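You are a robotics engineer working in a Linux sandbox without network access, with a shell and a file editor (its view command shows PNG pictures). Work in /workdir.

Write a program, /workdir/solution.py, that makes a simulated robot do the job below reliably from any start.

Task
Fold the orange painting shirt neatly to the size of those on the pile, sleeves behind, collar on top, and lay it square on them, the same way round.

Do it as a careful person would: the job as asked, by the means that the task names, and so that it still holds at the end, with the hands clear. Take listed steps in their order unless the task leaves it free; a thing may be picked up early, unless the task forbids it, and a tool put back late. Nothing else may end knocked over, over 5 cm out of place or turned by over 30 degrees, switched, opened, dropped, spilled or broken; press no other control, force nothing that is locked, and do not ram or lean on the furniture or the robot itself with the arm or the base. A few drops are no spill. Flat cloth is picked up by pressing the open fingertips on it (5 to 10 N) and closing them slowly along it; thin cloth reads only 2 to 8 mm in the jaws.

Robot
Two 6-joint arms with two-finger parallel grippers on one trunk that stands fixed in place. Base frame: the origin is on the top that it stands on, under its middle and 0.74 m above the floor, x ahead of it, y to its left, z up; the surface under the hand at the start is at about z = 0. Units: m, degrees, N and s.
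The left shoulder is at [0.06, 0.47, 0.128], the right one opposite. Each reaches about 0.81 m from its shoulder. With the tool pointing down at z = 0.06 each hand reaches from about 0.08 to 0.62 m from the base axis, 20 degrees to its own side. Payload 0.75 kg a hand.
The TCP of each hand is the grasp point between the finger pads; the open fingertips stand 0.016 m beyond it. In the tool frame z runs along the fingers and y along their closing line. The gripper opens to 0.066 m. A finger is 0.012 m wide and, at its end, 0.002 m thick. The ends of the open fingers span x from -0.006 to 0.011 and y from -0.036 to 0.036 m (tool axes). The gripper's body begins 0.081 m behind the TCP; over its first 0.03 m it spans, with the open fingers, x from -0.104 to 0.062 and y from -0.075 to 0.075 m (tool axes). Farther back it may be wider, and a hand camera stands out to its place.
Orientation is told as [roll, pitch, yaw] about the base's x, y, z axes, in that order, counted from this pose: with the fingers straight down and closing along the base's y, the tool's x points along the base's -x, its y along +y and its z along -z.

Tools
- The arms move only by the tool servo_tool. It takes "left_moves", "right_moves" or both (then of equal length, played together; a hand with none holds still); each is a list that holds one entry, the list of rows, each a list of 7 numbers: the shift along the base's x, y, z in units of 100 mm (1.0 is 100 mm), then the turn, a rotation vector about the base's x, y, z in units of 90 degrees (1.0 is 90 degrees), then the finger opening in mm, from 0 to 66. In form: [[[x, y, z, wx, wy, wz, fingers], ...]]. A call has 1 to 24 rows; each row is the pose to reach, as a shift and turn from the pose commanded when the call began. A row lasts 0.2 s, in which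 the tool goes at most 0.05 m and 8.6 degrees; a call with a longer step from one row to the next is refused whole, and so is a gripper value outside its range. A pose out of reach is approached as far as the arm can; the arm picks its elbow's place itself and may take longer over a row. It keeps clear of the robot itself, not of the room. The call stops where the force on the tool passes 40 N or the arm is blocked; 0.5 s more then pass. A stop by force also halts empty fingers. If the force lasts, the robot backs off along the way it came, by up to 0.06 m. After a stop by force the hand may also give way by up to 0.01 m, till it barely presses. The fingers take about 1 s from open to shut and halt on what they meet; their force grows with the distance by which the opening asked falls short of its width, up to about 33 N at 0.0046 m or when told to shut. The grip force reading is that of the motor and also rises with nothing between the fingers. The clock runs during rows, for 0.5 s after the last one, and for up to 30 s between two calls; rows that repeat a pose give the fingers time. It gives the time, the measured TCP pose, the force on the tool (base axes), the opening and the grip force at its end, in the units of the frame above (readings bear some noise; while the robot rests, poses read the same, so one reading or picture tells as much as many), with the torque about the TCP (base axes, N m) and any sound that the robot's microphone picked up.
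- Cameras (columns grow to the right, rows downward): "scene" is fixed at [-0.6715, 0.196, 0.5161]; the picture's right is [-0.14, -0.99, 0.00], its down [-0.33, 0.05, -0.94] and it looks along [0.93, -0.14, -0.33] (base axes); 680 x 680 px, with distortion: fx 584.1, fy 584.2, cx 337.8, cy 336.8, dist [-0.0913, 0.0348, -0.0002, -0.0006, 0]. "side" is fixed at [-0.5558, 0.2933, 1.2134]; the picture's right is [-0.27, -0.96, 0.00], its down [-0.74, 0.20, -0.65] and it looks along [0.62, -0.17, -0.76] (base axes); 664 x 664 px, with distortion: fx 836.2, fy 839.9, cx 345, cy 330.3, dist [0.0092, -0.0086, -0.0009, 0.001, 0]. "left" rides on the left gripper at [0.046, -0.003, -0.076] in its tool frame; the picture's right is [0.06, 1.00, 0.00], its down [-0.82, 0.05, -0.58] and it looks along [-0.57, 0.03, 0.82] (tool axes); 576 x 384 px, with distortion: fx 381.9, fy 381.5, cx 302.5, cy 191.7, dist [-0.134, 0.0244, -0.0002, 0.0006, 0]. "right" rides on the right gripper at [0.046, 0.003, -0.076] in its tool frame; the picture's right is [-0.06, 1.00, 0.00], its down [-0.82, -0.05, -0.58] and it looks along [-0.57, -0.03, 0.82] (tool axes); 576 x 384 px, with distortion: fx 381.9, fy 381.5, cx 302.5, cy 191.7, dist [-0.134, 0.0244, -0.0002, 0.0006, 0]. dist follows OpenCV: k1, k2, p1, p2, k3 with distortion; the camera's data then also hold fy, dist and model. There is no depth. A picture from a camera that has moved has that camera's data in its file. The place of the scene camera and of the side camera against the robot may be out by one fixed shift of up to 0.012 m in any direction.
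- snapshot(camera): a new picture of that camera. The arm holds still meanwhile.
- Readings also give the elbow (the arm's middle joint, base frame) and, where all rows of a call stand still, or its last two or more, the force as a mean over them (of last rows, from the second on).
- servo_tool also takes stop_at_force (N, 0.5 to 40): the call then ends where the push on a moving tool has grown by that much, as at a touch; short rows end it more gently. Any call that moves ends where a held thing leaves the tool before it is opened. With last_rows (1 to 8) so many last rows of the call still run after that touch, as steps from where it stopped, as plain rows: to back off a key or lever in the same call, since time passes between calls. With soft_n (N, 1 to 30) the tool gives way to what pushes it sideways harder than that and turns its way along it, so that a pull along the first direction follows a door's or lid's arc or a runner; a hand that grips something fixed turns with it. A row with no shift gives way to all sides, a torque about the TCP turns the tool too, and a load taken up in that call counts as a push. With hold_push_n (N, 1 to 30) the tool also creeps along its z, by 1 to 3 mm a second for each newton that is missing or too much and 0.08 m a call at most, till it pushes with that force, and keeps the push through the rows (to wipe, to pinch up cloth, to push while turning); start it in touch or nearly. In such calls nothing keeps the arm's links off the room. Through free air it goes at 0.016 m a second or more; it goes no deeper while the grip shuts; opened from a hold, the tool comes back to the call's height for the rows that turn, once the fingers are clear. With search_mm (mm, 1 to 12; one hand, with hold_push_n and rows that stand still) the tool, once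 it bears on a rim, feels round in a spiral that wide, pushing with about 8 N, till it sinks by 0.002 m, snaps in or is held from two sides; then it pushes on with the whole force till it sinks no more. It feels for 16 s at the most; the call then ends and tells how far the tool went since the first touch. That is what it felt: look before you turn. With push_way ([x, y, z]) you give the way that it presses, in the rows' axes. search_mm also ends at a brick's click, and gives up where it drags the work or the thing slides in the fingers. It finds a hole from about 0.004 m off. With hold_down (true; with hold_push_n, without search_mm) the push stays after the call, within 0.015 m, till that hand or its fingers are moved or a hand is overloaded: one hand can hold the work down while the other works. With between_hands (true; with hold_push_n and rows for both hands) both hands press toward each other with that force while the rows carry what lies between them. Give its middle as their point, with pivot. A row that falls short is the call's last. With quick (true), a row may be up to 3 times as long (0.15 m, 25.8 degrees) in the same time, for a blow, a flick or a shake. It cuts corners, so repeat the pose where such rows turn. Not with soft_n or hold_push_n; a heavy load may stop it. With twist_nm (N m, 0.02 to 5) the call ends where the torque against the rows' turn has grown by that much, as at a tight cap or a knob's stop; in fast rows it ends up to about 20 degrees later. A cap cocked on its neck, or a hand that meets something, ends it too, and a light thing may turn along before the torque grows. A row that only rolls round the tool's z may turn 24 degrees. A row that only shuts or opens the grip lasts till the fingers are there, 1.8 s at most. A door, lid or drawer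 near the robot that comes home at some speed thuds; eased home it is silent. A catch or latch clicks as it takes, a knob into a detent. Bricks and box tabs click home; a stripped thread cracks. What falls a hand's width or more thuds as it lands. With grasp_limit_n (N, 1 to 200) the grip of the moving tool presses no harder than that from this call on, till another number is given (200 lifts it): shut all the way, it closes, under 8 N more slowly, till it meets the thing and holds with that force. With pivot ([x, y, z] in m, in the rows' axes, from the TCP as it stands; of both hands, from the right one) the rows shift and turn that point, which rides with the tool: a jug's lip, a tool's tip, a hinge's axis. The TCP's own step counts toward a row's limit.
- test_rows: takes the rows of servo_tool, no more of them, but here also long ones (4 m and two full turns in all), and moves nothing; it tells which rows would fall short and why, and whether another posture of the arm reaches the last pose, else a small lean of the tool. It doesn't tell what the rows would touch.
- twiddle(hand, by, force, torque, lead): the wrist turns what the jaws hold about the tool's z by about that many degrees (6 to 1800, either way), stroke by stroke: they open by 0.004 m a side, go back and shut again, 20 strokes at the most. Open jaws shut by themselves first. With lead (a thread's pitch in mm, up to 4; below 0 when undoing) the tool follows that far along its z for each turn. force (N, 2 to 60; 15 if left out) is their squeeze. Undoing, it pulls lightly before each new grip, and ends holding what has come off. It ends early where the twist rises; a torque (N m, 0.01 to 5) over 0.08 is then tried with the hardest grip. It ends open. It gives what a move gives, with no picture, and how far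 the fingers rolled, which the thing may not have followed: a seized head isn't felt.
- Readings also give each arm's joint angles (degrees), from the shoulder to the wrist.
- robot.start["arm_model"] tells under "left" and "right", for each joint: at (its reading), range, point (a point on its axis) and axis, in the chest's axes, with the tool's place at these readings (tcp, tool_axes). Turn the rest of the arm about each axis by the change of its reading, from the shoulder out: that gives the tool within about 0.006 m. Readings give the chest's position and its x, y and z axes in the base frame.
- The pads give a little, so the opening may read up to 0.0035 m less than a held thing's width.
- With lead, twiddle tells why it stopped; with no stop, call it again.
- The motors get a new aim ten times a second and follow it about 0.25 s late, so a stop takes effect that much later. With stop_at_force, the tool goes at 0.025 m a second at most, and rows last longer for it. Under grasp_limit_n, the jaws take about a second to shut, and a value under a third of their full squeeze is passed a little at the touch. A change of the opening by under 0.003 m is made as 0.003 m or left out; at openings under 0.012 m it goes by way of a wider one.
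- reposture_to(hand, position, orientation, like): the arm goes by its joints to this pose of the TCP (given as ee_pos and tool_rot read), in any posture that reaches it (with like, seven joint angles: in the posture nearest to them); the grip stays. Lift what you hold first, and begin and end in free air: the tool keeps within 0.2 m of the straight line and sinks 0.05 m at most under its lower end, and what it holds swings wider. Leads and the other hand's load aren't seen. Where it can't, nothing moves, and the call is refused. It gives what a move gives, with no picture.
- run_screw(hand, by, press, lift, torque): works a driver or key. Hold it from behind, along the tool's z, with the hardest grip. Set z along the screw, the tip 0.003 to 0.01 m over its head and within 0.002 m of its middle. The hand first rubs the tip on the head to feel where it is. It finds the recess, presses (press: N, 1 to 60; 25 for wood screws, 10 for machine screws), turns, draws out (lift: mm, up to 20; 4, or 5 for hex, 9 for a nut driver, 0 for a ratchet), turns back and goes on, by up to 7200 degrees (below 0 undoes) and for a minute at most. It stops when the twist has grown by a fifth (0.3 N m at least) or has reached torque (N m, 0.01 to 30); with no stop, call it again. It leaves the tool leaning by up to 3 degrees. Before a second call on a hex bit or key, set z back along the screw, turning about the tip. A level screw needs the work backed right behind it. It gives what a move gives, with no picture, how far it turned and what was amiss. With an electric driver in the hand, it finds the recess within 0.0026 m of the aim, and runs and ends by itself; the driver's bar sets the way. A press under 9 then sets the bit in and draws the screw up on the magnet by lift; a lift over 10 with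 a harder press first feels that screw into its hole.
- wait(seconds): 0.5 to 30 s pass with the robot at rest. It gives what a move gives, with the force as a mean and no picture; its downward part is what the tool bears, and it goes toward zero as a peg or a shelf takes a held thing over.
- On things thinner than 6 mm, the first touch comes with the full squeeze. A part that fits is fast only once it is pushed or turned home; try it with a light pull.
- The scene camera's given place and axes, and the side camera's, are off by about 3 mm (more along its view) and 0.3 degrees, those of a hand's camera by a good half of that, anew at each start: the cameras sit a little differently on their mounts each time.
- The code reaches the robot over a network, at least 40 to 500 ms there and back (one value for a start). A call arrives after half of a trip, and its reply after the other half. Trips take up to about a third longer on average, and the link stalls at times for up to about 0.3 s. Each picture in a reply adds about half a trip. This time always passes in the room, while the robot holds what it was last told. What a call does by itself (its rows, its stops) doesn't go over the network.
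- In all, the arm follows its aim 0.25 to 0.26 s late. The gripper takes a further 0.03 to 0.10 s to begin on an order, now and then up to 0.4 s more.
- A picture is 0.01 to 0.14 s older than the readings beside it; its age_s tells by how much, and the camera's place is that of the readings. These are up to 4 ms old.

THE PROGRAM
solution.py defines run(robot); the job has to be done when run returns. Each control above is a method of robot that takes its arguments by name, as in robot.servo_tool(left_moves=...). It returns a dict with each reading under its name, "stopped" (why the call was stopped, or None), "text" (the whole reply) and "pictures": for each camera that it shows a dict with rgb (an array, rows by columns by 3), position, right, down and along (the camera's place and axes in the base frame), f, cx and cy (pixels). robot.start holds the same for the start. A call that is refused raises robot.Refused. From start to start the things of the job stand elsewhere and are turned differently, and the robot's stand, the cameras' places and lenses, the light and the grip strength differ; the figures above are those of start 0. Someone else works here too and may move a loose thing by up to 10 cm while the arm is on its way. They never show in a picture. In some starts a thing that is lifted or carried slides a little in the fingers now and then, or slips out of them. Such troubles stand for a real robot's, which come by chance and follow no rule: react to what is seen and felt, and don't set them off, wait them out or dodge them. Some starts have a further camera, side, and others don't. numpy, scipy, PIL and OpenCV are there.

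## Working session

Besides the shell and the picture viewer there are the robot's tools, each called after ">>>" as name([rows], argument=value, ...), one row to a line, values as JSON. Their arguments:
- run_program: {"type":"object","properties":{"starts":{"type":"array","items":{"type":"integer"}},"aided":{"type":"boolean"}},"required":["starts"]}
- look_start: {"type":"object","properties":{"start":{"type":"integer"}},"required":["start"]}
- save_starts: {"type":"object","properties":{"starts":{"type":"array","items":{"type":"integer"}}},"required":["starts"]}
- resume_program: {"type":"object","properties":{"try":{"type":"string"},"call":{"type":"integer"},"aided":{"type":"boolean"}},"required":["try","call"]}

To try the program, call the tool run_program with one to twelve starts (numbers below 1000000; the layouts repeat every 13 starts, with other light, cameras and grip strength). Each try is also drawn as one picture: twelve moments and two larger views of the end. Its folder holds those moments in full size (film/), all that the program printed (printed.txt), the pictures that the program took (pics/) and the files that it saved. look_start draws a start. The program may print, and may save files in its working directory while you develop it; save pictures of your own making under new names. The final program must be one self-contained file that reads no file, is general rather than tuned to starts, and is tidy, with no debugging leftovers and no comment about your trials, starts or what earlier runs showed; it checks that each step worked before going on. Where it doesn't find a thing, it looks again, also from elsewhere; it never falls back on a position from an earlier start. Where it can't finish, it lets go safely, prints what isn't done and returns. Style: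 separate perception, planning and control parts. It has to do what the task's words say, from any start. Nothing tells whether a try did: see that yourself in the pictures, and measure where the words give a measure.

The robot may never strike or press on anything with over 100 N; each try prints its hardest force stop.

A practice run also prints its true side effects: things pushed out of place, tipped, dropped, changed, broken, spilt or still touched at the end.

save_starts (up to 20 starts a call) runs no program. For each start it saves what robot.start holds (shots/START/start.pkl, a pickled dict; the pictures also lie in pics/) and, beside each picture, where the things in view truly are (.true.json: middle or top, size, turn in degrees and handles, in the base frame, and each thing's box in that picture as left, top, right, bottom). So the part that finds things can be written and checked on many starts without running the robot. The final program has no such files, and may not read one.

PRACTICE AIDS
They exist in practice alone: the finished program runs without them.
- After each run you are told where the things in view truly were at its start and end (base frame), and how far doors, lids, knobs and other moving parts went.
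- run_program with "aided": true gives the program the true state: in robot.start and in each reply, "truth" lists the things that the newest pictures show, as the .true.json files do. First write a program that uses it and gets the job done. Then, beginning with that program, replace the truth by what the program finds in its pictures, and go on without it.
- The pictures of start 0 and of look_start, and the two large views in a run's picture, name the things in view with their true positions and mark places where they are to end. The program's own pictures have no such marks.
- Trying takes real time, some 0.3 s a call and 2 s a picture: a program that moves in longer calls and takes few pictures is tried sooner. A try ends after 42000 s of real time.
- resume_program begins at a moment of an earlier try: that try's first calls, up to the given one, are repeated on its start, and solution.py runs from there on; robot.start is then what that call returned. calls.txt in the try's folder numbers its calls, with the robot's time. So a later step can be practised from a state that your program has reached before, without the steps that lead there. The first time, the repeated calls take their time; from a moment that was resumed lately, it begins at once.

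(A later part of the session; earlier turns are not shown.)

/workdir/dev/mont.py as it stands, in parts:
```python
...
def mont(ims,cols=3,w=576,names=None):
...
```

```bash
cd /workdir; cat src/20_reach.py src/30_control.py
```

```text
# ======================================================================================
# Planning: postures and paths of the arms
# ======================================================================================

PARKED = np.radians([25, -42, 100, 0, 105, 0])
YAWS = np.radians(np.arange(-180, 180, 10))
LEANS = np.radians(np.arange(-110, 111, 5))
TOOL_CHOICES = tool_axes(YAWS[:, None], LEANS[None, :])
TIP = np.array([0.002, 0.0, FINGERTIP])


class Room:
    """What the arms must keep clear of: the mast, their own bases, the table and the walls."""

    def __init__(self, wall_ahead=0.56, wall_behind=-0.2):
        self.wall_ahead, self.wall_behind = wall_ahead, wall_behind

    def gap(self, hand, q):
        balls = arm_balls(hand, q)
        x, y, z = np.moveaxis(balls, -1, 0)
        mast = np.hypot(x + 0.3 * np.clip(z - 0.08, 0, 0.5) - 0.07 * (z > 0.58), y)
        mast = mast - np.interp(z - BALL_RADII, [0.04, 0.1, 0.52, 0.6], [MAST_FOOT, 0.022, 0.022, 0.07])
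        base = np.hypot(x - SHOULDER[hand][0], y - SHOULDER[hand][1])
        base = np.where(z < 0.2, base - np.where(z < 0.04, ARM_FOOT, 0.07), 1)
        table = np.where(np.arange(len(BALL_RADII)) < 2, 1, z - 0.015)
        walls = np.minimum(self.wall_ahead - x, x - self.wall_behind) - 0.01
        return (np.minimum(np.minimum(mast, base), np.minimum(table, walls)) - BALL_RADII).min(-1)


def camera_postures(hand, mount, target, room):
    """Postures in which the hand's camera looks at the target between its fingers, with the cameras' places."""
    x, y, z, spin = [grid.ravel() for grid in np.meshgrid(
        np.arange(0.1, 0.5, 0.05), SIDE[hand] * np.arange(-0.1, 0.46, 0.05), np.arange(0.22, 0.6, 0.06),
        np.radians(np.arange(0, 360, 20)))]
    places = np.stack([x, y, z], -1)
    along = unit(target - places)
    right = unit(np.cross(along, [1.0, 0, 0]))
    camera = np.stack([right, np.cross(along, right), along], -1) @ turn(2, spin)
    axes = camera @ mount[1].T
    q, possible = joints_for(hand, places - axes @ mount[0], axes)
    possible &= (np.abs(q[:, 3]) < np.radians(60)) & (q[:, 4] > np.radians(25))
    q, places = q[possible], places[possible]
    clear = room.gap(hand, q) > 0.025
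    return q[clear], places[clear]


def calibration_postures(hand, mount, flower, room, seed):
    """Postures on the hand's own side that look at the print from all round, in the order of the wrist's roll."""
    q, places = camera_postures(hand, mount, flower, room)
    own_side = (SIDE[hand] * arm_balls(hand, q)[..., 1] - BALL_RADII).min(-1) > 0.03
    q = q[own_side & (q[:, 0] < np.radians(100)) & (unit(places - flower)[:, 2] > 0.55)]
    scaled = q * [2, 2, 1.5, 1.5, 1.5, 0.7]
    chosen = [np.random.default_rng(seed).integers(len(q))]
    while len(chosen) < 8:
        chosen.append(np.argmax(norm(scaled[:, None] - scaled[chosen]).min(1)))
    return sorted(q[chosen], key=lambda posture: posture[5])


def overhead_posture(hand, mount, target, height, now, room):
    """The posture that looks most nearly straight down on the target from about that height."""
    q, places = camera_postures(hand, mount, target, room)
    cost = (6 * (1 - unit(places - target)[:, 2]) + 4 * np.abs(norm(places - target) - height)
            + 0.08 * np.abs(q - now[hand]).max(-1))
    return q[np.argmin(cost)]


def joint_ramp(start, end):
    """Rows, by hand, that go straight in the joints at the pace of free moves."""
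    count = 1
    for hand in HANDS:
        tcp, axes = tool_pose(hand, np.linspace(start[hand], end[hand], 13))
        count = max(count, 12 * norm(np.diff(tcp, axis=0)).max() / 0.085,
                    12 * norm(turn_between(axes[:-1], axes[1:])).max() / np.radians(21))
    return {hand: np.linspace(start[hand], end[hand], int(np.ceil(count)) + 1)[1:] for hand in HANDS}


def free_route(start, goal, room, fixed=()):
    """Rows from one pair of postures to another that keep clear of everything; fixed hands stay put."""
    def margins(postures):
        gaps = [gap_between_arms(postures["left"], postures["right"]) - 0.03]
        for hand, q in postures.items():
            gaps += [room.gap(hand, q) - 0.015, arm_balls(hand, q)[..., 2] - BALL_RADII - 0.09]
        return np.array([np.min(gap) for gap in gaps])

    def drawn_back(hand, share, amount):
        q = start[hand] + share * (goal[hand] - start[hand])
        swing = 0.5 * (np.minimum(q[0], PARKED[0]) - q[0])
        return q if hand in fixed else q + amount * np.r_[swing, (PARKED - q)[1:5], 0]

    start, goal = ({hand: postures[hand] for hand in HANDS} for postures in (start, goal))
    allowed = np.minimum(np.minimum(margins(start), margins(goal)) - 0.004, 0)
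    detours = [[]]
    for shares in ((0.5,), (0.15, 0.85), (0, 1)):
        for amounts in sorted(itertools.product((0, 0.3, 0.6, 1), repeat=2), key=sum)[1:]:
            detours.append([{hand: drawn_back(hand, share, amount) for hand, amount in zip(HANDS, amounts)}
                            for share in shares])
    best, least = None, 0.012
    for detour in detours:
        stations = [start] + detour + [goal]
        ramps = [joint_ramp(a, b) for a, b in zip(stations, stations[1:])]
        rows = {hand: np.concatenate([ramp[hand] for ramp in ramps]) for hand in HANDS}
        lack = (allowed - margins(rows)).max()
        if lack <= 0:
            return rows
        if lack < least:
            best, least = rows, lack
    if best is None:
        raise Trouble("no free way for the arms")
    return best


class Stroke:
    """A path of one hand's fingertips. The fingers should close across the heading yaw; firmness tells how
    much that matters at each point."""

    def __init__(self, points, yaw, firmness=1.0):
        self.points = np.asarray(points, float)
        self.yaw = np.broadcast_to(yaw, len(self.points))
        self.firmness = np.broadcast_to(firmness, len(self.points))


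def tcp_at(tips, axes):
    """Where the TCP is when the lower edge of the fingertips is at these points."""
    return tips - axes @ TIP + 0.007 * np.abs(axes[..., 2:, 0]) * UP


def posture_costs(hand, stroke, room, other):
    """For each point of a stroke and each way to hold the tool: how awkward that is (inf if impossible).

    other is the other arm's track of joint angles, or its stroke if that is yet to be planned, or None.
    """
    q, possible = joints_for(hand, tcp_at(stroke.points[:, None, None], TOOL_CHOICES), TOOL_CHOICES)
    askew = wrap(YAWS - stroke.yaw[:, None], np.pi)
    cost = (8 * stroke.firmness[:, None] * askew ** 2)[..., None] + 0.5 * LEANS ** 2
    possible &= cost < 12
    gap = room.gap(hand, q[possible])
    index = np.nonzero(possible)[0]
    crowding = 0
    if isinstance(other, Stroke):
        way = (other.points - stroke.points)[index, None]
        beyond = ((arm_balls(hand, q[possible]) - stroke.points[index, None] - way / 2) * unit(way)).sum(-1)
        crowding = 40 * np.clip((beyond + BALL_RADII).max(-1) + 0.01, 0, 1)
    elif other is not None:
        pair = {hand: q[possible], OTHER[hand]: other[index]}
        gap = np.minimum(gap, gap_between_arms(pair["left"], pair["right"]) - 0.015)
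    slack = np.minimum(q[possible] - JOINT_MIN, JOINT_MAX - q[possible]).min(-1)
    extra = np.full(cost.shape, np.inf)
    tight = crowding + 60 * np.clip(0.02 - gap, 0, 1) + 6 * np.clip(0.12 - slack, 0, 1) + 0.02 * q[possible, 5] ** 2
    extra[possible] = np.where(gap > 0, tight, np.inf)
    return cost + extra, q


def plan_stroke(hand, stroke, room, other=None, start_q=None):
    """Joint angles along a stroke, with the tool turned and leaned as little as the reach allows, and the cost."""
    costs, q = posture_costs(hand, stroke, room, other)
    total = costs[0]
    if start_q is not None:
        apart = np.where(np.isfinite(total), np.abs(q[0] - start_q).max(-1), np.inf)
        total = np.where(apart <= apart.min(), total, np.inf)
    moves = list(itertools.product(range(-1, 2), range(-3, 4)))
    origins = []
    for cost in costs[1:]:
        padded = np.pad(total, ((0, 0), (3, 3)), constant_values=np.inf)
        options = np.array([np.roll(padded, move, (0, 1))[:, 3:-3] + 0.12 * move[0] ** 2 + 0.08 * move[1] ** 2
                            for move in moves])
        origins.append(options.argmin(0))
        total = options.min(0) + cost
    if not np.isfinite(total.min()):
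        raise Trouble(f"the {hand} hand cannot follow the path")
    states = [np.array(np.unravel_index(total.argmin(), total.shape))]
    for origin in origins[::-1]:
        states.append(states[-1] - moves[origin[states[-1][0] % len(YAWS), states[-1][1]]])
    states = np.array(states[::-1])
    coarse = q[np.arange(len(states)), states[:, 0] % len(YAWS), states[:, 1]]
    eased = ndimage.gaussian_filter1d(states.astype(float), 1.0, axis=0, mode="nearest")
    axes = tool_axes(YAWS[0] + eased[:, 0] * (YAWS[1] - YAWS[0]), LEANS[0] + eased[:, 1] * (LEANS[1] - LEANS[0]))
    fine, possible = joints_for(hand, tcp_at(stroke.points, axes), axes)
    return np.where(possible[:, None], fine, coarse), total.min() / len(states)


def plan_strokes(strokes, room, now=None):
    """Joint angles for strokes of equal length that are played together, and the cost.

    now holds the postures of hands that go on from where they are, or that stay there.
    """
    now = now or {}
    count = len(next(iter(strokes.values())).points)
    tracks = {hand: np.tile(q, (count, 1)) for hand, q in now.items() if hand not in strokes}
    farthest_first = sorted(strokes, key=lambda hand: -norm(strokes[hand].points - SHOULDER[hand]).max())
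    total = 0
    for hand in farthest_first:
        other = tracks.get(OTHER[hand], strokes.get(OTHER[hand]))
        tracks[hand], cost = plan_stroke(hand, strokes[hand], room, other, now.get(hand))
        total += cost
    return {hand: tracks[hand] for hand in strokes}, total


def trace(corners, step):
    """Points along polylines (corners by line by xyz) that are walked in step, at most step apart."""
    corners = np.asarray(corners, float)
    steps = np.broadcast_to(step, len(corners) - 1)
    points = [corners[:1]]
    for a, b, longest in zip(corners, corners[1:], steps):
        points.append(np.linspace(a, b, max(1, int(np.ceil(np.max(norm(b - a)) / longest - 1e-6))) + 1)[1:])
    return np.concatenate(points)


# ======================================================================================
# Control: moving the arms, pinching and letting go
# ======================================================================================

OPEN = 66.0
JOINT_FRICTION = np.radians([0.1, 0.42, 0.42, 0.15, 0.15, 0.1])
# Sag of each joint by the lever of the elbow, of the wrist and of the tool (radians per metre).
JOINT_SAG = np.radians([[0, 0, 0], [1.22, 1.63, 1.5], [0, 1.55, 0.6], [0, 0, 2.4], [0, 0, 1.5], [0, 0, 0]])


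def sag(hand, q):
    """How far the soft joints give under the arm's weight."""
    def heights(q):
        elbow, tcp, axes = arm_chain(hand, q)
        tool = TOOL_LENGTH * axes[..., 2, 2]
        return np.stack([elbow[..., 2], tcp[..., 2] - tool, tool], -1)

    levers = (heights(q[..., None, :] + 1e-4 * np.eye(6)) - heights(q)[..., None, :]) / 1e-4
    return -(JOINT_SAG * levers).sum(-1)


class Arms:
    """Both arms, driven by true joint angles: reading errors, sag and friction are made up for here."""

    def __init__(self, robot):
        self.robot = robot
        self.reply = robot.start
        self.room = Room()
        self.errors = {hand: np.zeros(9) for hand in HANDS}
        self.opening = {hand: OPEN for hand in HANDS}
        self.posture, self.order, self.drift = {}, {}, {}
        for hand in HANDS:
            self.catch_up(hand)
        self.mount = {hand: self.view(hand).mount for hand in HANDS}

    def read_joints(self, hand):
        axes = Rotation.from_euler("xyz", self.reply[f"{hand}_tool_rot"], degrees=True).as_matrix() @ TOOL_DOWN
        return joints_for(hand, np.array(self.reply[f"{hand}_ee_pos"]), axes)[0]

    def catch_up(self, hand):
        """Take the arm's aim from its readings, as at the start or after a call that was cut short."""
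        q = self.read_joints(hand)
        self.posture[hand] = q + self.errors[hand][:6]
        self.order[hand] = tool_pose(hand, q - sag(hand, q))
        self.drift[hand] = np.zeros(6)

    def set_errors(self, errors):
        for hand in HANDS:
            self.posture[hand] = self.posture[hand] + (errors[hand] - self.errors[hand])[:6]
        self.errors = errors

    def tip(self, hand, measured=False):
        """The lower edge of the fingertips, as aimed at or as measured."""
        q = self.read_joints(hand) + self.errors[hand][:6] if measured else self.posture[hand]
        tcp, axes = tool_pose(hand, q)
        return tcp - tcp_at(np.zeros(3), axes)

    def holds(self, hand):
        return self.opening[hand] == 0 and self.reply[f"{hand}_grip_width"] > 0.0007

    def view(self, camera):
        view = View(self.robot.snapshot(camera=camera)["pictures"][camera])
        if camera in HANDS:
            view.ride_on(camera, self.read_joints(camera))
            view.correct(self.errors[camera])
        return view

    def orders_for(self, hand, track):
        """The poses to ask for so that the arm truly follows the track."""
        aims, before = [], self.posture[hand]
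        for q in track:
            self.drift[hand] = np.clip(self.drift[hand] + (q - before) / np.radians(0.6), -1, 1)
            aims.append(q + JOINT_FRICTION * self.drift[hand])
            before = q
        return tool_pose(hand, np.array(aims) - sag(hand, track) - self.errors[hand][:6])

    def play(self, tracks, openings=None, quick=False):
        """Follow tracks of joint angles, a row each; rows that are too long for one step are split."""
        count = len(next(iter(tracks.values())))
        tracks = {hand: np.vstack([self.posture[hand], track]) for hand, track in tracks.items()}
        longest, widest = (0.135, np.radians(23.5)) if quick else (0.0425, np.radians(7.2))
        parts = np.ones(count)
        for hand, track in tracks.items():
            tcp, axes = tool_pose(hand, track)
            parts = np.max([parts, norm(np.diff(tcp, axis=0)) / longest,
                            norm(turn_between(axes[:-1], axes[1:])) / widest], 0)
        times = np.concatenate([i + np.arange(1, n + 1) / n for i, n in enumerate(np.ceil(parts).astype(int))])
        grips = {hand: np.broadcast_to((openings or {}).get(hand, self.opening[hand]), count) for hand in tracks}
        for chunk in np.array_split(times, np.ceil(len(times) / 24)):
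            self.send({hand: np.stack([np.interp(chunk, np.arange(count + 1), joint) for joint in track.T], -1)
                       for hand, track in tracks.items()},
                      {hand: grips[hand][np.ceil(chunk - 1e-9).astype(int) - 1] for hand in tracks}, quick)

    def send(self, tracks, openings, quick):
        moves = {}
        for hand, track in tracks.items():
            tcp, axes = self.orders_for(hand, track)
            origin, origin_axes = self.order[hand]
            steps = norm(np.diff(np.vstack([origin, tcp]), axis=0))
            turns = norm(turn_between(np.concatenate([[origin_axes], axes[:-1]]), axes))
            quick = bool(quick or steps.max() > 0.0498 or turns.max() > np.radians(8.5))
            moves[f"{hand}_moves"] = [np.column_stack(
                [10 * (tcp - origin), turn_between(origin_axes, axes) / (np.pi / 2), openings[hand]]).tolist()]
            self.posture[hand], self.order[hand] = track[-1], (tcp[-1], axes[-1])
            self.opening[hand] = float(openings[hand][-1])
        self.reply = self.robot.servo_tool(**moves, **({"quick": True} if quick else {}))
        astray = [hand for hand in tracks if norm(self.tip(hand, True) - self.tip(hand)) > 0.035]
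        if self.reply["stopped"] or astray:
            for hand in tracks:
                self.catch_up(hand)
            raise Trouble(f"a move was cut short ({self.reply['stopped'] or 'it fell short'})")

    def go(self, postures, openings=None):
        """Move through free air."""
        fixed = [hand for hand in HANDS if self.opening[hand] == 0 and hand not in postures]
        rows = free_route(self.posture, {**self.posture, **postures}, self.room, fixed)
        moving = [hand for hand in HANDS if hand in postures or np.abs(rows[hand] - self.posture[hand]).max() > 1e-6]
        self.play({hand: np.vstack([rows[hand], rows[hand][-1]]) for hand in moving}, openings, quick=True)

    def shifted(self, hand, shift):
        """The posture with the tool moved so and not turned."""
        tcp, axes = tool_pose(hand, self.posture[hand])
        return joints_for(hand, tcp + shift, axes)[0]

    def follow(self, strokes, quick=False):
        """Go on along strokes that begin where the fingertips are."""
        tracks, _ = plan_strokes(strokes, self.room, self.posture)
        self.play({hand: track[1:] for hand, track in tracks.items()}, quick=quick)
```

```bash
cd /workdir; cat dev/hooks.py dev/x_common.py dev/x1.py dev/build.sh dev/mont.py dev/fake.py
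```

```text
# ---------------- dev hooks
import pickle, time, os, re, traceback
np.set_printoptions(precision=4, suppress=True, linewidth=220)
class Dev:
    calls=0; truth=None; state={}; f=None; t0=time.time()
def log(*a):
    if Dev.f is None: Dev.f=open('log.txt','a')
    print(*a,file=Dev.f,flush=True)
def shirt_truth():
    return next((t for t in Dev.truth or [] if 'painting' in t['name']),None)
def start_no(): return int(re.search(r'start(\d+)',os.getcwd()).group(1))
class Proxy:
    def __init__(s,r): s.r=r; s.start=r.start; s.Refused=r.Refused; Dev.truth=r.start.get('truth')
    def __getattr__(s,n):
        def f(**k):
            o=getattr(s.r,n)(**k); Dev.calls+=1
            if o.get('truth') and any('painting' in t['name'] for t in o['truth']): Dev.truth=o['truth']
            return o
        return f
def save_state(arms):
    d={k:v for k,v in arms.__dict__.items() if k not in('robot','room')}; d['room']=dict(arms.room.__dict__)
    pickle.dump((d,Dev.state),open(f'd/st{Dev.calls:03d}.pkl','wb'))
def load_arms(robot,path):
    d,Dev.state=pickle.load(open(path,'rb')); a=Arms.__new__(Arms); a.__dict__.update(d); a.room=Room(); a.room.__dict__.update(d['room']); a.robot=robot
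    Dev.calls=int(re.search(r'st(\d+)\.pkl',path).group(1)); return a
_send,_view=Arms.send,Arms.view
def send(self,tracks,openings,quick):
    try: _send(self,tracks,openings,quick)
    finally:
        o=self.reply
        x=[l for l in o['text'].split('\n') if not l.startswith(('left_','right_','clock','chest','left joints','right joints'))]
        for h in tracks:
            log(f"#{Dev.calls} t={o['clock']:.1f} r={time.time()-Dev.t0:.0f} {h[0]} n={len(tracks[h])}{'q' if quick else ''} tip",self.tip(h).round(3),'err',((self.tip(h,True)-self.tip(h))*1e3).round(1),'q',np.degrees(self.posture[h]).round().astype(int),'F',o[h+'_wrist_force'],'w',round(o[h+'_grip_width']*1e3,1),o[h+'_finger_force'],o['stopped'] or '',x or '')
        save_state(self)
def view(self,camera):
    v=_view(self,camera); d=dict(v.__dict__); d['rgb']=cv2.imencode('.png',v.rgb)[1]; d['truth']=Dev.truth
    pickle.dump(d,open(f'd/v{Dev.calls:03d}_{camera}.pkl','wb')); t=shirt_truth(); v.no=Dev.calls
    log(f'#{Dev.calls} view {camera}',*([t['own_corners'],t['neck'],t['lies_open'],t['top_z']] if t else []))
    if hasattr(self,'mount'): save_state(self)
    return v
Arms.send,Arms.view=send,view
def show(rgb,name,marks=(),polys=()):
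    a=cv2.resize(rgb,None,fx=2,fy=2,interpolation=cv2.INTER_LINEAR)
    for p in polys: cv2.polylines(a,[np.int32(to_cells(p)[:,::-1]*2+1)],True,(0,255,0),1)
    for m in marks: cv2.circle(a,tuple(np.int32(to_cells(m)[::-1]*2+1).tolist()),4,(0,255,255),-1)
    cv2.imwrite(f'm{Dev.calls:03d}_{name}.jpg',a[::-1,::-1,::-1])
os.makedirs('d',exist_ok=True) if 'runs' in os.getcwd() else None

def calibrate(arms, flower):
    plans={h:calibration_postures(h,arms.mount[h],flower,arms.room,0) for h in HANDS}
    views=[]
    for i in range(8):
        arms.go({h:plans[h][i] for h in HANDS}); views+=[arms.view(h) for h in HANDS]
    t=time.time();errors,flower,good=fit_joint_errors(views,flower); arms.set_errors(errors)
    log('CAL',flower,len(good),{h:np.degrees(e).round(2) for h,e in errors.items()},time.time()-t)
    return flower,views
def survey(arms,targets,name,height=.5):
    m=Mosaic([])
    for h,xy in targets:
        o=OTHER[h]; q=overhead_posture(h,arms.mount[h],at_height(xy,0),height,arms.posture,arms.room)
        g={h:q}
        if arms.opening[o]>0: g[o]=np.r_[PARKED[:5],arms.posture[o][5]]
        arms.go(g,{k:OPEN for k in g}); m.add(arms.view(h))
    show(m.rgb,name); return m
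def pinch(arms,strokes,width=30,press=.004,hover=.06):
    """strokes start at table level"""
    still={h:arms.posture[h] for h in HANDS if h not in strokes and arms.opening[h]==0}
    tracks,cost=plan_strokes(strokes,arms.room,still); log('cost',cost)
    def at(h,dz):
        tcp,axes=tool_pose(h,tracks[h][0]); back=np.array([*axes[:2,2],0])*max(dz,0)*.5
        return joints_for(h,tcp+dz*UP-back,axes)[0]
    g={h:at(h,hover) for h in strokes}
    for h in HANDS:
        if h not in strokes and h not in still: g[h]=np.r_[PARKED[:5],arms.posture[h][5]]
    arms.go(g,{h:width for h in strokes})
    arms.play({h:np.array([at(h,z) for z in (.025,.008,-press,-press,-press,-press)]) for h in strokes},{h:[width]*4+[width/2,0] for h in strokes})
    return {h:t[1:] for h,t in tracks.items()}
def release(arms,hands,width=25,rise=.07):
    def at(h,dz):
        tcp,axes=tool_pose(h,arms.posture[h]); return arms.shifted(h,dz*UP-np.array([*axes[:2,2],0])*dz*.7)
    arms.play({h:np.array([at(h,z) for z in (0,.015,.04,rise)]) for h in hands},{h:width for h in hands})

def run(robot):
    robot=Proxy(robot); arms=Arms(robot); k=start_no()
    pile=max([t for t in robot.start['truth'] if 'folded' in t['name']],key=lambda t:t['centre'][2])
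    u=heading(np.radians(pile['yaw']+90)); flower=at_height(np.array(pile['centre'][:2])-.06*u,.04)
    flower,_=calibrate(arms,flower); arms.room.wall_ahead={1:.6,7:.59}.get(k%13,.64)
    A,B='left','right'
    sh=shirt_truth(); survey(arms,[(A,sh['centre'][:2])],'heap',.35)
    P=np.array(sh['neck'][:2]); yaw=bearing(P-sh['centre'][:2])
    def hang(h,P,yaw,H,E,L,width):
        pts=trace([at_height(P,0),at_height(P,.08),at_height(H,L+.03),at_height(H,L-.015),at_height(E,L-.15)],.042)
        return pinch(arms,{h:Stroke(pts,yaw,np.r_[3,np.zeros(len(pts)-1)])},width,hover=.09)
    arms.play(hang(A,P,yaw,[.33,.03],[.33,.25],.47,45))
    def tip_of(h,which,name):
        o=OTHER[h]; t=arms.tip(o)
        q=overhead_posture(h,arms.mount[h],np.array([t[0],t[1]+SIDE[h]*.14,0]),.35,arms.posture,arms.room)
        Q,pl=camera_postures(h,arms.mount[h],np.array([t[0],t[1]+SIDE[h]*.14,0]),arms.room)
        ok=(norm(arm_balls(h,Q)[...,:2]-t[:2])-BALL_RADII).min(-1)>.09
        c=norm(pl-[t[0],t[1]+SIDE[h]*.2,.32])+.03*np.abs(Q[:,5])+~ok*9
        arms.go({h:Q[np.argmin(c)]},{h:OPEN}); m=Mosaic([arms.view(h)]); arms.view('side')
        c=np.array(shirt_truth()['own_corners'])[:,:2]; show(m.rgb,name,c); c=c[which]
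        G=c[np.argmax(norm(c-t[:2]))]; d=unit(t[:2]-G); return G+.015*d,bearing(d)
    G,yaw=tip_of(B,[0,1],'tip1')
    tr=pinch(arms,{B:Stroke(trace([at_height(G,0),at_height(G,.08)],.042),yaw)},40)
    arms.play(tr); t=arms.tip(A); arms.follow({A:Stroke(trace([t,[.33,.36,.2]],.042),0,0)})
    release(arms,[A],40); arms.go({A:PARKED},{A:OPEN})
    L=.55; H=[.3,.14]
    arms.follow({B:Stroke(trace([arms.tip(B),at_height([.3,.05],L+.04),at_height(H,L+.0),at_height(H,L-.03),at_height([.3,-.04],L-.16)],.042),0,0)})
    G,yaw=tip_of(A,[2,3],'tip2')
    tr=pinch(arms,{A:Stroke(trace([at_height(G,0),at_height(G,.04)],.042),yaw)},40); arms.play(tr)
    D=.49; y0=.0
    pts=trace([[arms.tip(A),arms.tip(B)],[[.3,y0+D-.08,.3],[.3,y0-.04,.42]],[[.24,y0+D-.03,.38],[.16,y0-.03,.38]],[[.24,y0+D,.3],[.16,y0+.01,.3]],[[.48,y0+D,.04],[.48,y0,.04]],[[.52,y0+D,.012],[.52,y0,.012]]],.042)
    arms.follow({A:Stroke(pts[:,0],np.pi/2,.05),B:Stroke(pts[:,1],np.pi/2,.05)})
    arms.view('side')
    release(arms,HANDS)
    survey(arms,[(A,[.36,.36]),(A,[.36,.14])],'diag')
    sh=shirt_truth(); S=np.array(sh['own_corners'])[2:,:2]; N=np.array(sh['neck'][:2]); S=S[np.argsort(-S[:,1])]
    share=[.93,.6,.75][k%3]; G=N+(S-N)*share; inward=across(unit(S[0]-S[1])); inward*=np.sign(inward@(np.array(sh['centre'][:2])-N)); G=G+.012*inward
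    W=norm(G[0]-G[1])/2; yc=.2; log('W',W,share)
    def pair(x,z): return [[max(x,.2) if W>.19 else x,yc+W,z],[x,yc-W,z]]
    mid=G.mean(0); a0=bearing(G[0]-G[1]); cs=[at_height(G,0),at_height(G,.08)]
    for s in (.33,.66,1):
        c=mid+s*([.27,yc-.05]-mid); d=heading(a0+s*(np.pi/2-a0))*W; cs.append(at_height([c+d,c-d],.08+s*.38))
    n=len(trace(cs,.042))-1; pts=trace(cs+[pair(.15,.44),pair(.15,.38),pair(.47,.06),pair(.53,.012)],.042); yw=bearing(pts[:,0]-pts[:,1]); f=np.r_[3,np.full(len(pts)-1,.2)]
    tr=pinch(arms,{A:Stroke(pts[:,0],yw,f),B:Stroke(pts[:,1],yw,f)},36); arms.play({h:t[:n] for h,t in tr.items()})
    arms.view('scene');arms.view('side')
    arms.play({h:t[n:] for h,t in tr.items()})
    release(arms,HANDS)
    survey(arms,[(A,[.34,.32]),(A,[.34,.08])],'flat');arms.view('side')
#!/bin/bash
cd /workdir
if [ $# = 0 ]; then cat src/*.py > solution.py; else cat src/*.py dev/hooks.py "$@" > solution.py; fi
cat src/*.py dev/hooks.py > dev/lib.py
python3 -m py_compile solution.py && echo built; date
import sys,cv2,numpy as np
def mont(ims,cols=3,w=576,names=None):
    l=[]
    for i,a in enumerate(ims):
        a=cv2.resize(a,(w,int(a.shape[0]*w/a.shape[1])),interpolation=cv2.INTER_AREA if w<a.shape[1] else cv2.INTER_CUBIC)
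        if names: cv2.putText(a,names[i],(3,14),0,.5,(0,0,0),3);cv2.putText(a,names[i],(3,14),0,.5,(0,255,255),1)
        l.append(a)
    rows=[]
    for i in range(0,len(l),cols):
        r=l[i:i+cols];h=max(a.shape[0] for a in r)
        r=[np.pad(a,((0,h-a.shape[0]),(0,0),(0,0))) for a in r]+[np.zeros((h,w,3),np.uint8)]*(cols-len(r))
        rows.append(np.hstack(r))
    return np.vstack(rows)
if __name__=='__main__':
    fs=sys.argv[3:]
    cv2.imwrite('/workdir/v/a.png',mont([cv2.imread(f) for f in fs],int(sys.argv[1]),int(sys.argv[2]),[f.split('/')[-1] for f in fs]))
"""kinematic stand-in for the robot, to catch crashes before a run"""
import sys,os,pickle,json,numpy as np,shutil
from scipy.spatial.transform import Rotation as Ro
k=int(sys.argv[1]); st=pickle.load(open(f'/workdir/shots/{k}/start.pkl','rb')); st['truth']=json.load(open(f'/workdir/shots/{k}/pics/000_scene.true.json'))['things']
d=f'/tmp/runs/fake_start{k}'; shutil.rmtree(d,ignore_errors=True); os.makedirs(d); os.chdir(d)
sys.path.insert(0,'/workdir'); import solution as S
class R:
    start=st; Refused=ValueError; t=0
    P={h:np.array(st[h+'_ee_pos']) for h in S.HANDS}; A={h:Ro.from_euler('xyz',st[h+'_tool_rot'],degrees=True).as_matrix()@S.TOOL_DOWN for h in S.HANDS}
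    P0=dict(P);A0=dict(A);last=dict(st)
    def servo_tool(s,**k):
        o=dict(s.last)
        for h in S.HANDS:
            if h+'_moves' in k:
                r=np.array(k[h+'_moves'][0]);n=len(r);assert n<=24; s.P[h]=s.P[h]+r[-1,:3]/10; s.A[h]=Ro.from_rotvec(r[-1,3:6]*np.pi/2).as_matrix()@s.A[h]
                o[h+'_ee_pos']=s.P[h];o[h+'_tool_rot']=Ro.from_matrix(s.A[h]@S.TOOL_DOWN).as_euler('xyz',degrees=True);o[h+'_grip_width']=max(r[-1,6]/1e3,.003)
        s.t+=n*.2+.8;o['clock']=s.t;s.last=o;o.pop('truth',0);return o
    def snapshot(s,camera):
        p=dict(st['pictures'][camera]);s.t+=.2
        if camera in s.P:
            M=s.A[camera]@s.A0[camera].T;p['position']=s.P[camera]+M@(p['position']-s.P0[camera])
            for a in('right','down','along'):p[a]=M@p[a]
        if hasattr(S,'fake_truth'): S.fake_truth()
        return {'pictures':{camera:p}}
if len(sys.argv)>2: exec(open(sys.argv[2]).read(),S.__dict__)
S.run(R())
```

```bash
cd /workdir; for k in 0 3 4 8 9 10 16 17; do echo == $k; grep CAL runs/006_start$k/log.txt | cut -c1-250; tail -n 3 runs/006_start$k/log.txt | cut -c1-200; done; python3 dev/mont.py 3 640 runs/006_start4/m028_heap.jpg runs/006_start4/m035_tip1.jpg runs/006_start4/m046_tip2.jpg runs/006_start4/m057_diag.jpg runs/006_start4/m068_flat.jpg runs/006_start0/m*_flat.jpg
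```

```text
== 0
CAL [ 0.1763 -0.1645  0.0346] 16 {'left': array([ 1.09,  0.08,  0.04, -3.89, -0.31,  1.75,  0.01, -0.04, -0.  ]), 'right': array([-1.01,  0.01,  0.24,  2.14, -0.44,  2.43, -0.01, -0.39, -0.03])} 3.336655616760254
#67 t=122.9 r=1695 r n=5q tip [ 0.206 -0.404  0.342] err [-0.3 -1.  -1. ] q [ 25 -42 100   0 105 -44] F [0.6, 0.5, 0.7] w 66.0 0.1  
#68 view left [[0.226, 0.062, 0.007], [0.21, 0.355, 0.011], [0.529, 0.399, 0.027], [0.529, -0.006, 0.013]] [0.41, 0.214, 0.013] 0.68 0.035
#69 view side [[0.226, 0.062, 0.007], [0.21, 0.355, 0.011], [0.529, 0.399, 0.027], [0.529, -0.006, 0.013]] [0.41, 0.214, 0.013] 0.68 0.035
== 3
CAL [ 0.2308 -0.3286  0.0354] 16 {'left': array([-1.09, -0.39,  0.27,  3.63, -0.65, -0.51, -0.11, -0.17, -0.  ]), 'right': array([-0.08, -0.22,  0.44,  0.06, -1.2 ,  1.16,  0.11, -0.04,  0.03])} 3.730285882949829
#56 t=107.2 r=1624 r n=4q tip [ 0.205 -0.404  0.342] err [-0.7 -0.6 -2.1] q [ 25 -42 100   0 105 -41] F [1.1, 1.5, 2.0] w 66.0 0.1  
#57 view left [[0.546, -0.013, 0.005], [0.528, -0.003, 0.012], [0.271, -0.025, 0.005], [0.256, 0.031, 0.061]] [0.187, -0.023, 0.002] 0.31 0.061
W 0.02695797145558249 0.93
== 4
CAL [ 0.2206 -0.211   0.0355] 16 {'left': array([ 0.09, -0.16, -0.04,  0.71, -0.59,  2.32,  0.02, -0.02, -0.  ]), 'right': array([-0.17,  0.13, -0.25, -0.42,  0.57,  0.62, -0.15,  0.09, -0.07])} 3.494466543197632
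#67 t=115.1 r=1609 r n=5q tip [ 0.205 -0.404  0.342] err [ 1.2 -0.1 -1. ] q [ 25 -42 100   0 105 -39] F [0.6, 0.8, 1.1] w 65.5 0.0  
#68 view left [[0.211, 0.041, 0.007], [0.202, 0.347, 0.003], [0.486, 0.415, 0.001], [0.523, -0.026, 0.006]] [0.461, 0.211, 0.006] 0.78 0.037
#69 view side [[0.211, 0.041, 0.007], [0.202, 0.347, 0.003], [0.486, 0.415, 0.001], [0.523, -0.026, 0.006]] [0.461, 0.211, 0.006] 0.78 0.037
== 8
CAL [ 0.2252 -0.289   0.0369] 16 {'left': array([-1.04, -0.15,  0.45,  0.13,  0.24,  0.43, -0.02,  0.  ,  0.  ]), 'right': array([ 1.82,  0.2 , -0.57, -3.43, -2.15, -1.98, -0.07,  0.13, -0.01])} 3.5346624851226807
#33 t=51.9 r=545 r n=8q tip [0.335 0.081 0.239] err [-5.1 -4.4  2.3] q [ 50  47  23  41  90 113] F [-5.1, -5.5, -3.0] w 66.0 0.1  
#34 view right [[0.291, 0.225, 0.002], [0.292, 0.285, 0.001], [0.318, 0.242, 0.176], [0.332, 0.261, 0.099]] [0.328, 0.247, 0.328] 0.09 0.352
#35 view side [[0.291, 0.225, 0.002], [0.292, 0.285, 0.001], [0.317, 0.242, 0.176], [0.332, 0.261, 0.099]] [0.327, 0.247, 0.328] 0.09 0.352
== 9
CAL [ 0.2093 -0.2745  0.0343] 15 {'left': array([-0.17, -0.18, -0.15,  1.42,  0.58, -3.72, -0.03,  0.01,  0.01]), 'right': array([-1.  ,  0.18, -0.24,  1.31,  2.11, -0.28, -0.14, -0.06, -0.1 ])} 2.5275769233703613
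#67 t=113.4 r=1624 r n=5q tip [ 0.206 -0.404  0.342] err [ 0.3 -1.4  2.5] q [ 25 -42 100   0 105 -43] F [0.4, 0.7, 1.2] w 65.4 0.1  
#68 view left [[0.294, 0.354, 0.002], [0.218, 0.082, 0.01], [0.529, -0.036, 0.013], [0.536, 0.426, 0.014]] [0.429, 0.199, 0.008] 0.68 0.03
#69 view side [[0.294, 0.354, 0.002], [0.218, 0.082, 0.01], [0.529, -0.036, 0.013], [0.536, 0.426, 0.014]] [0.429, 0.199, 0.008] 0.68 0.03
== 10
CAL [ 0.155  -0.2821  0.0359] 14 {'left': array([-2.27,  0.17, -0.72,  4.11,  3.52,  1.6 , -0.03, -0.01, -0.  ]), 'right': array([-0.26,  0.46, -0.21,  0.04, -0.53,  0.25,  0.16, -0.38,  0.01])} 4.295141935348511
#67 t=117.0 r=1577 r n=5q tip [ 0.205 -0.404  0.342] err [ 0.2 -3.5 -0.2] q [ 25 -42 100   0 105 -41] F [0.3, -0.3, 1.3] w 65.9 0.2  
#68 view left [[0.287, 0.345, 0.001], [0.27, 0.309, 0.001], [0.474, 0.371, 0.001], [0.18, 0.256, 0.017]] [0.405, 0.367, 0.046] 0.32 0.056
#69 view side [[0.287, 0.345, 0.001], [0.27, 0.309, 0.001], [0.474, 0.371, 0.001], [0.18, 0.256, 0.017]] [0.405, 0.367, 0.046] 0.32 0.056
== 16
CAL [ 0.2326 -0.328   0.0349] 15 {'left': array([-1.35, -0.15,  0.07,  3.7 , -0.63, -1.05, -0.05, -0.  ,  0.  ]), 'right': array([-0.35, -0.04,  0.43,  0.05, -1.27,  0.85, -0.  , -0.38, -0.04])} 4.030299186706543
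#52 view side [[0.501, -0.001, 0.021], [0.369, 0.204, 0.002], [0.442, 0.486, 0.004], [0.326, 0.251, 0.012]] [0.459, 0.465, 0.014] 0.43 0.03
#53 t=87.3 r=1347 l n=4 tip [0.52  0.489 0.015] err [0. 0. 0.] q [ -2  27  89   0  63 -82] F [-2.5, 0.4, 1.8] w 24.8 0.0  ['right hand out of reach, approached as far as the arm can: row 1 (row 1: the
#53 t=87.3 r=1347 r n=4 tip [0.493 0.031 0.023] err [0. 0. 0.] q [ 44  60  31  16  70 -41] F [2.7, 2.8, 0.3] w 25.2 0.0  ['right hand out of reach, approached as far as the arm can: row 1 (row 1: the 
== 17
CAL [ 0.221  -0.2113  0.0357] 16 {'left': array([-0.06, -0.16, -0.07,  0.7 , -0.58,  2.3 , -0.01,  0.04, -0.  ]), 'right': array([-0.3 ,  0.06, -0.12, -0.52,  0.47,  0.51, -0.07, -0.08, -0.05])} 3.4118950366973877
#33 t=51.9 r=455 r n=8q tip [0.336 0.081 0.238] err [-3.2  0.4  2.5] q [ 50  47  23  41  90 113] F [-4.4, -4.0, -2.3] w 66.0 0.0  
#34 view right [[0.294, 0.251, 0.002], [0.275, 0.297, 0.002], [0.307, 0.251, 0.177], [0.348, 0.284, 0.111]] [0.329, 0.251, 0.32] 0.09 0.357
#35 view side [[0.294, 0.251, 0.002], [0.275, 0.297, 0.002], [0.307, 0.251, 0.176], [0.348, 0.284, 0.111]] [0.329, 0.251, 0.32] 0.09 0.357
```

View /workdir/v/a.png

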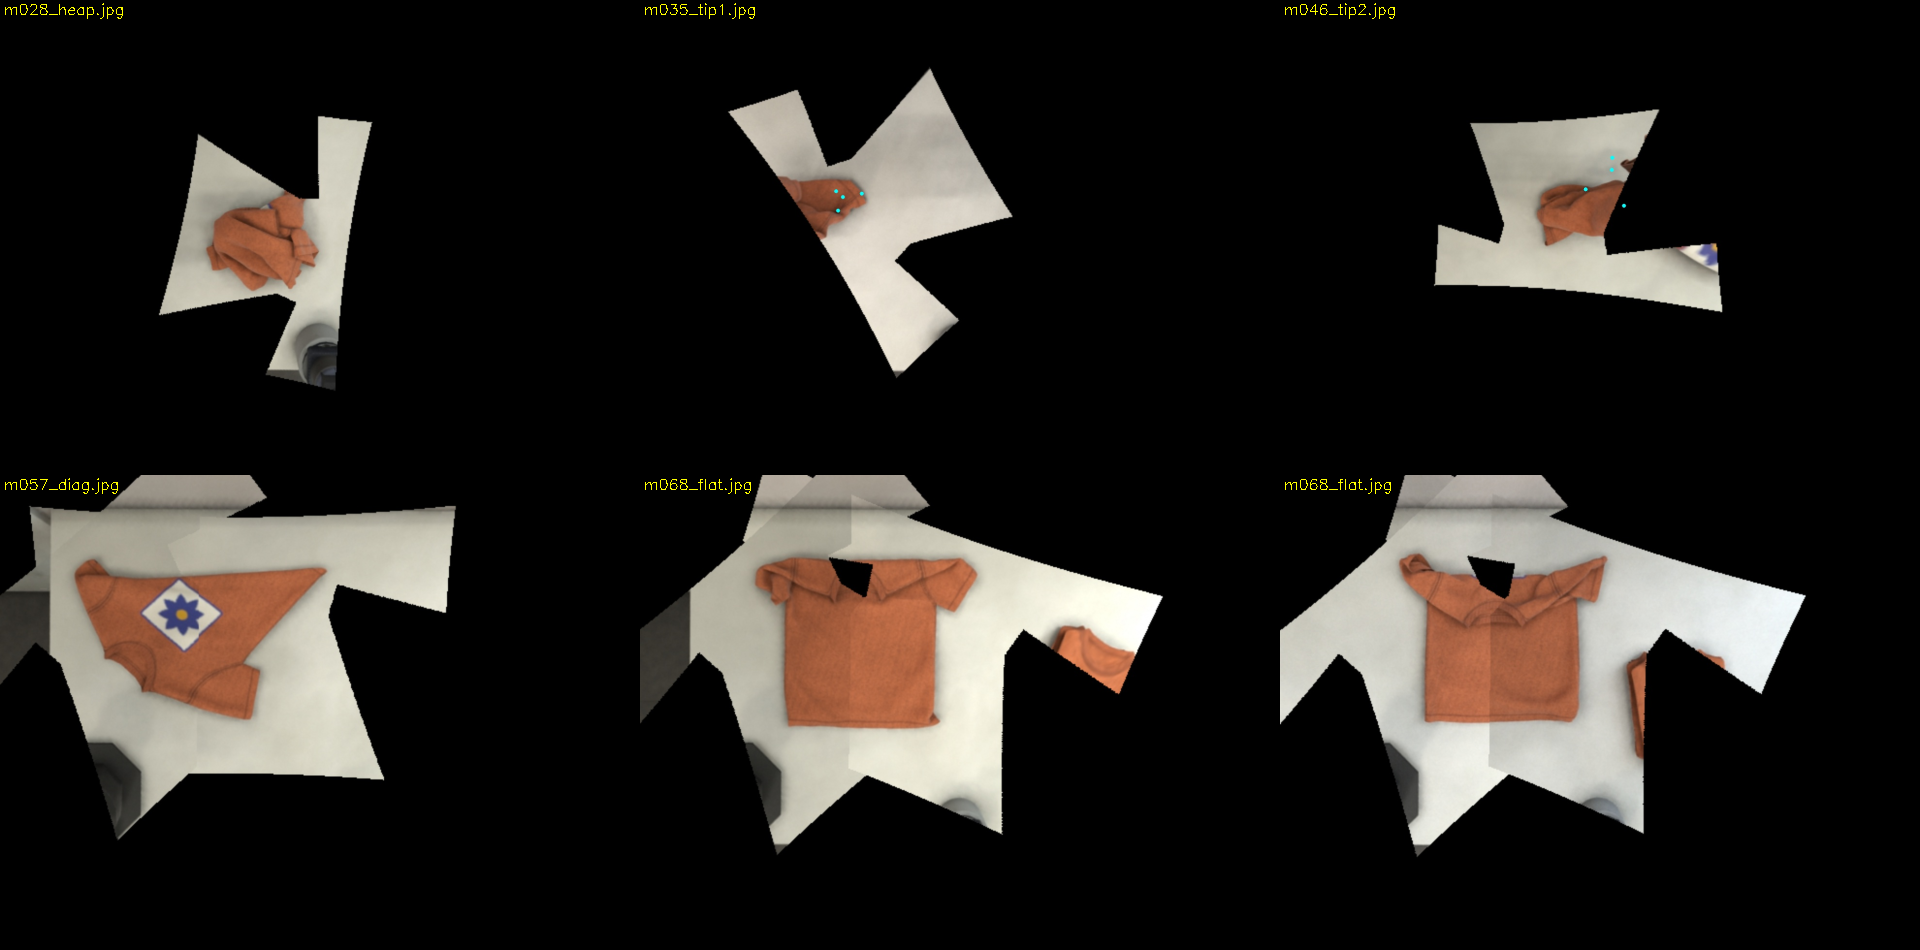

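View /workdir/runs/006_start4/film.png

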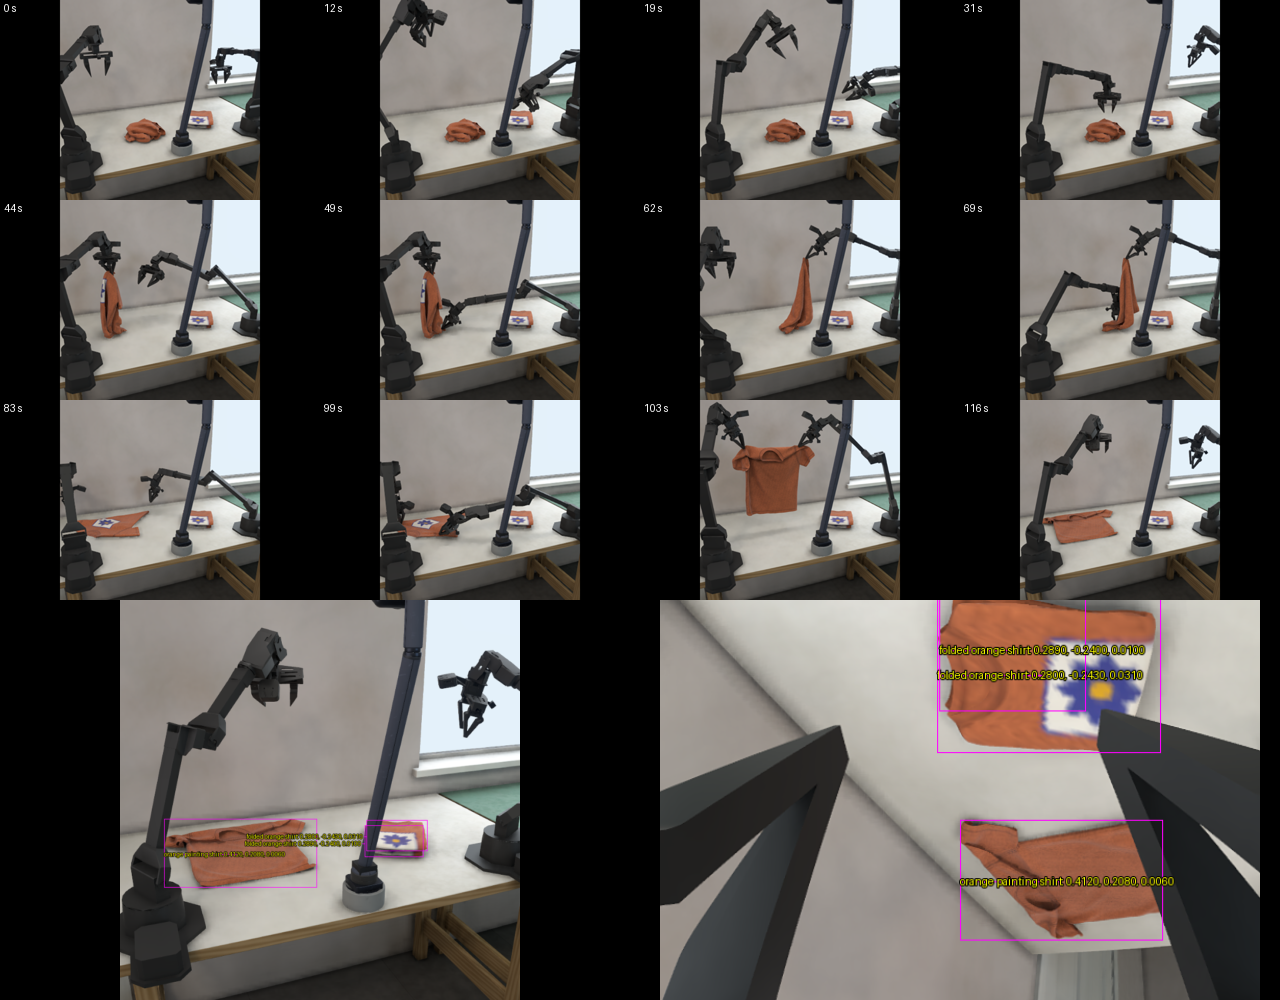

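```bash
cd /workdir; python3 - <<'E'
import cv2,glob,sys
sys.path.insert(0,'dev')
from mont import mont
ims=[];names=[]
for k in (0,3,9,10,16,8):
    for n in ('tip1','tip2','diag','flat'):
        f=glob.glob(f'runs/006_start{k}/m*_{n}.jpg')
        if f: a=cv2.imread(f[0])[50:750,50:950]
        else:
            f=sorted(glob.glob(f'runs/006_start{k}/pics/*side.png')); a=cv2.imread(f[-1])[50:550,:640]
        ims.append(a);names.append(f'{k} {n}')
cv2.imwrite('v/a.png',mont(ims,4,380,names))
E
python3 dev/mont.py 2 900 runs/006_start4/m057_diag.jpg runs/006_start4/m068_flat.jpg; cp v/a.png v/b.png;  python3 - <<'E'
import cv2,glob,sys
sys.path.insert(0,'/workdir/dev')
from mont import mont
ims=[];names=[]
for k in (0,3,9,10,16,8):
    for n in ('tip1','tip2','diag','flat'):
        f=glob.glob(f'/workdir/runs/006_start{k}/m*_{n}.jpg')
        if f: a=cv2.imread(f[0])[50:750,50:950]
        else:
            f=sorted(glob.glob(f'/workdir/runs/006_start{k}/pics/*side.png')); a=cv2.imread(f[-1])[50:550,:640]
        ims.append(a);names.append(f'{k} {n}')
cv2.imwrite('/workdir/v/a.png',mont(ims,4,340,names))
E
grep -h "out of reach" runs/006_start16/log.txt | cut -c100-700
```

```text
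 0.4, 1.8] w 24.8 0.0  ['right hand out of reach, approached as far as the arm can: row 1 (row 1: the arm is stretched; short by 0.0 m and 3.0 degrees)']
2.8, 0.3] w 25.2 0.0  ['right hand out of reach, approached as far as the arm can: row 1 (row 1: the arm is stretched; short by 0.0 m and 3.0 degrees)']
```

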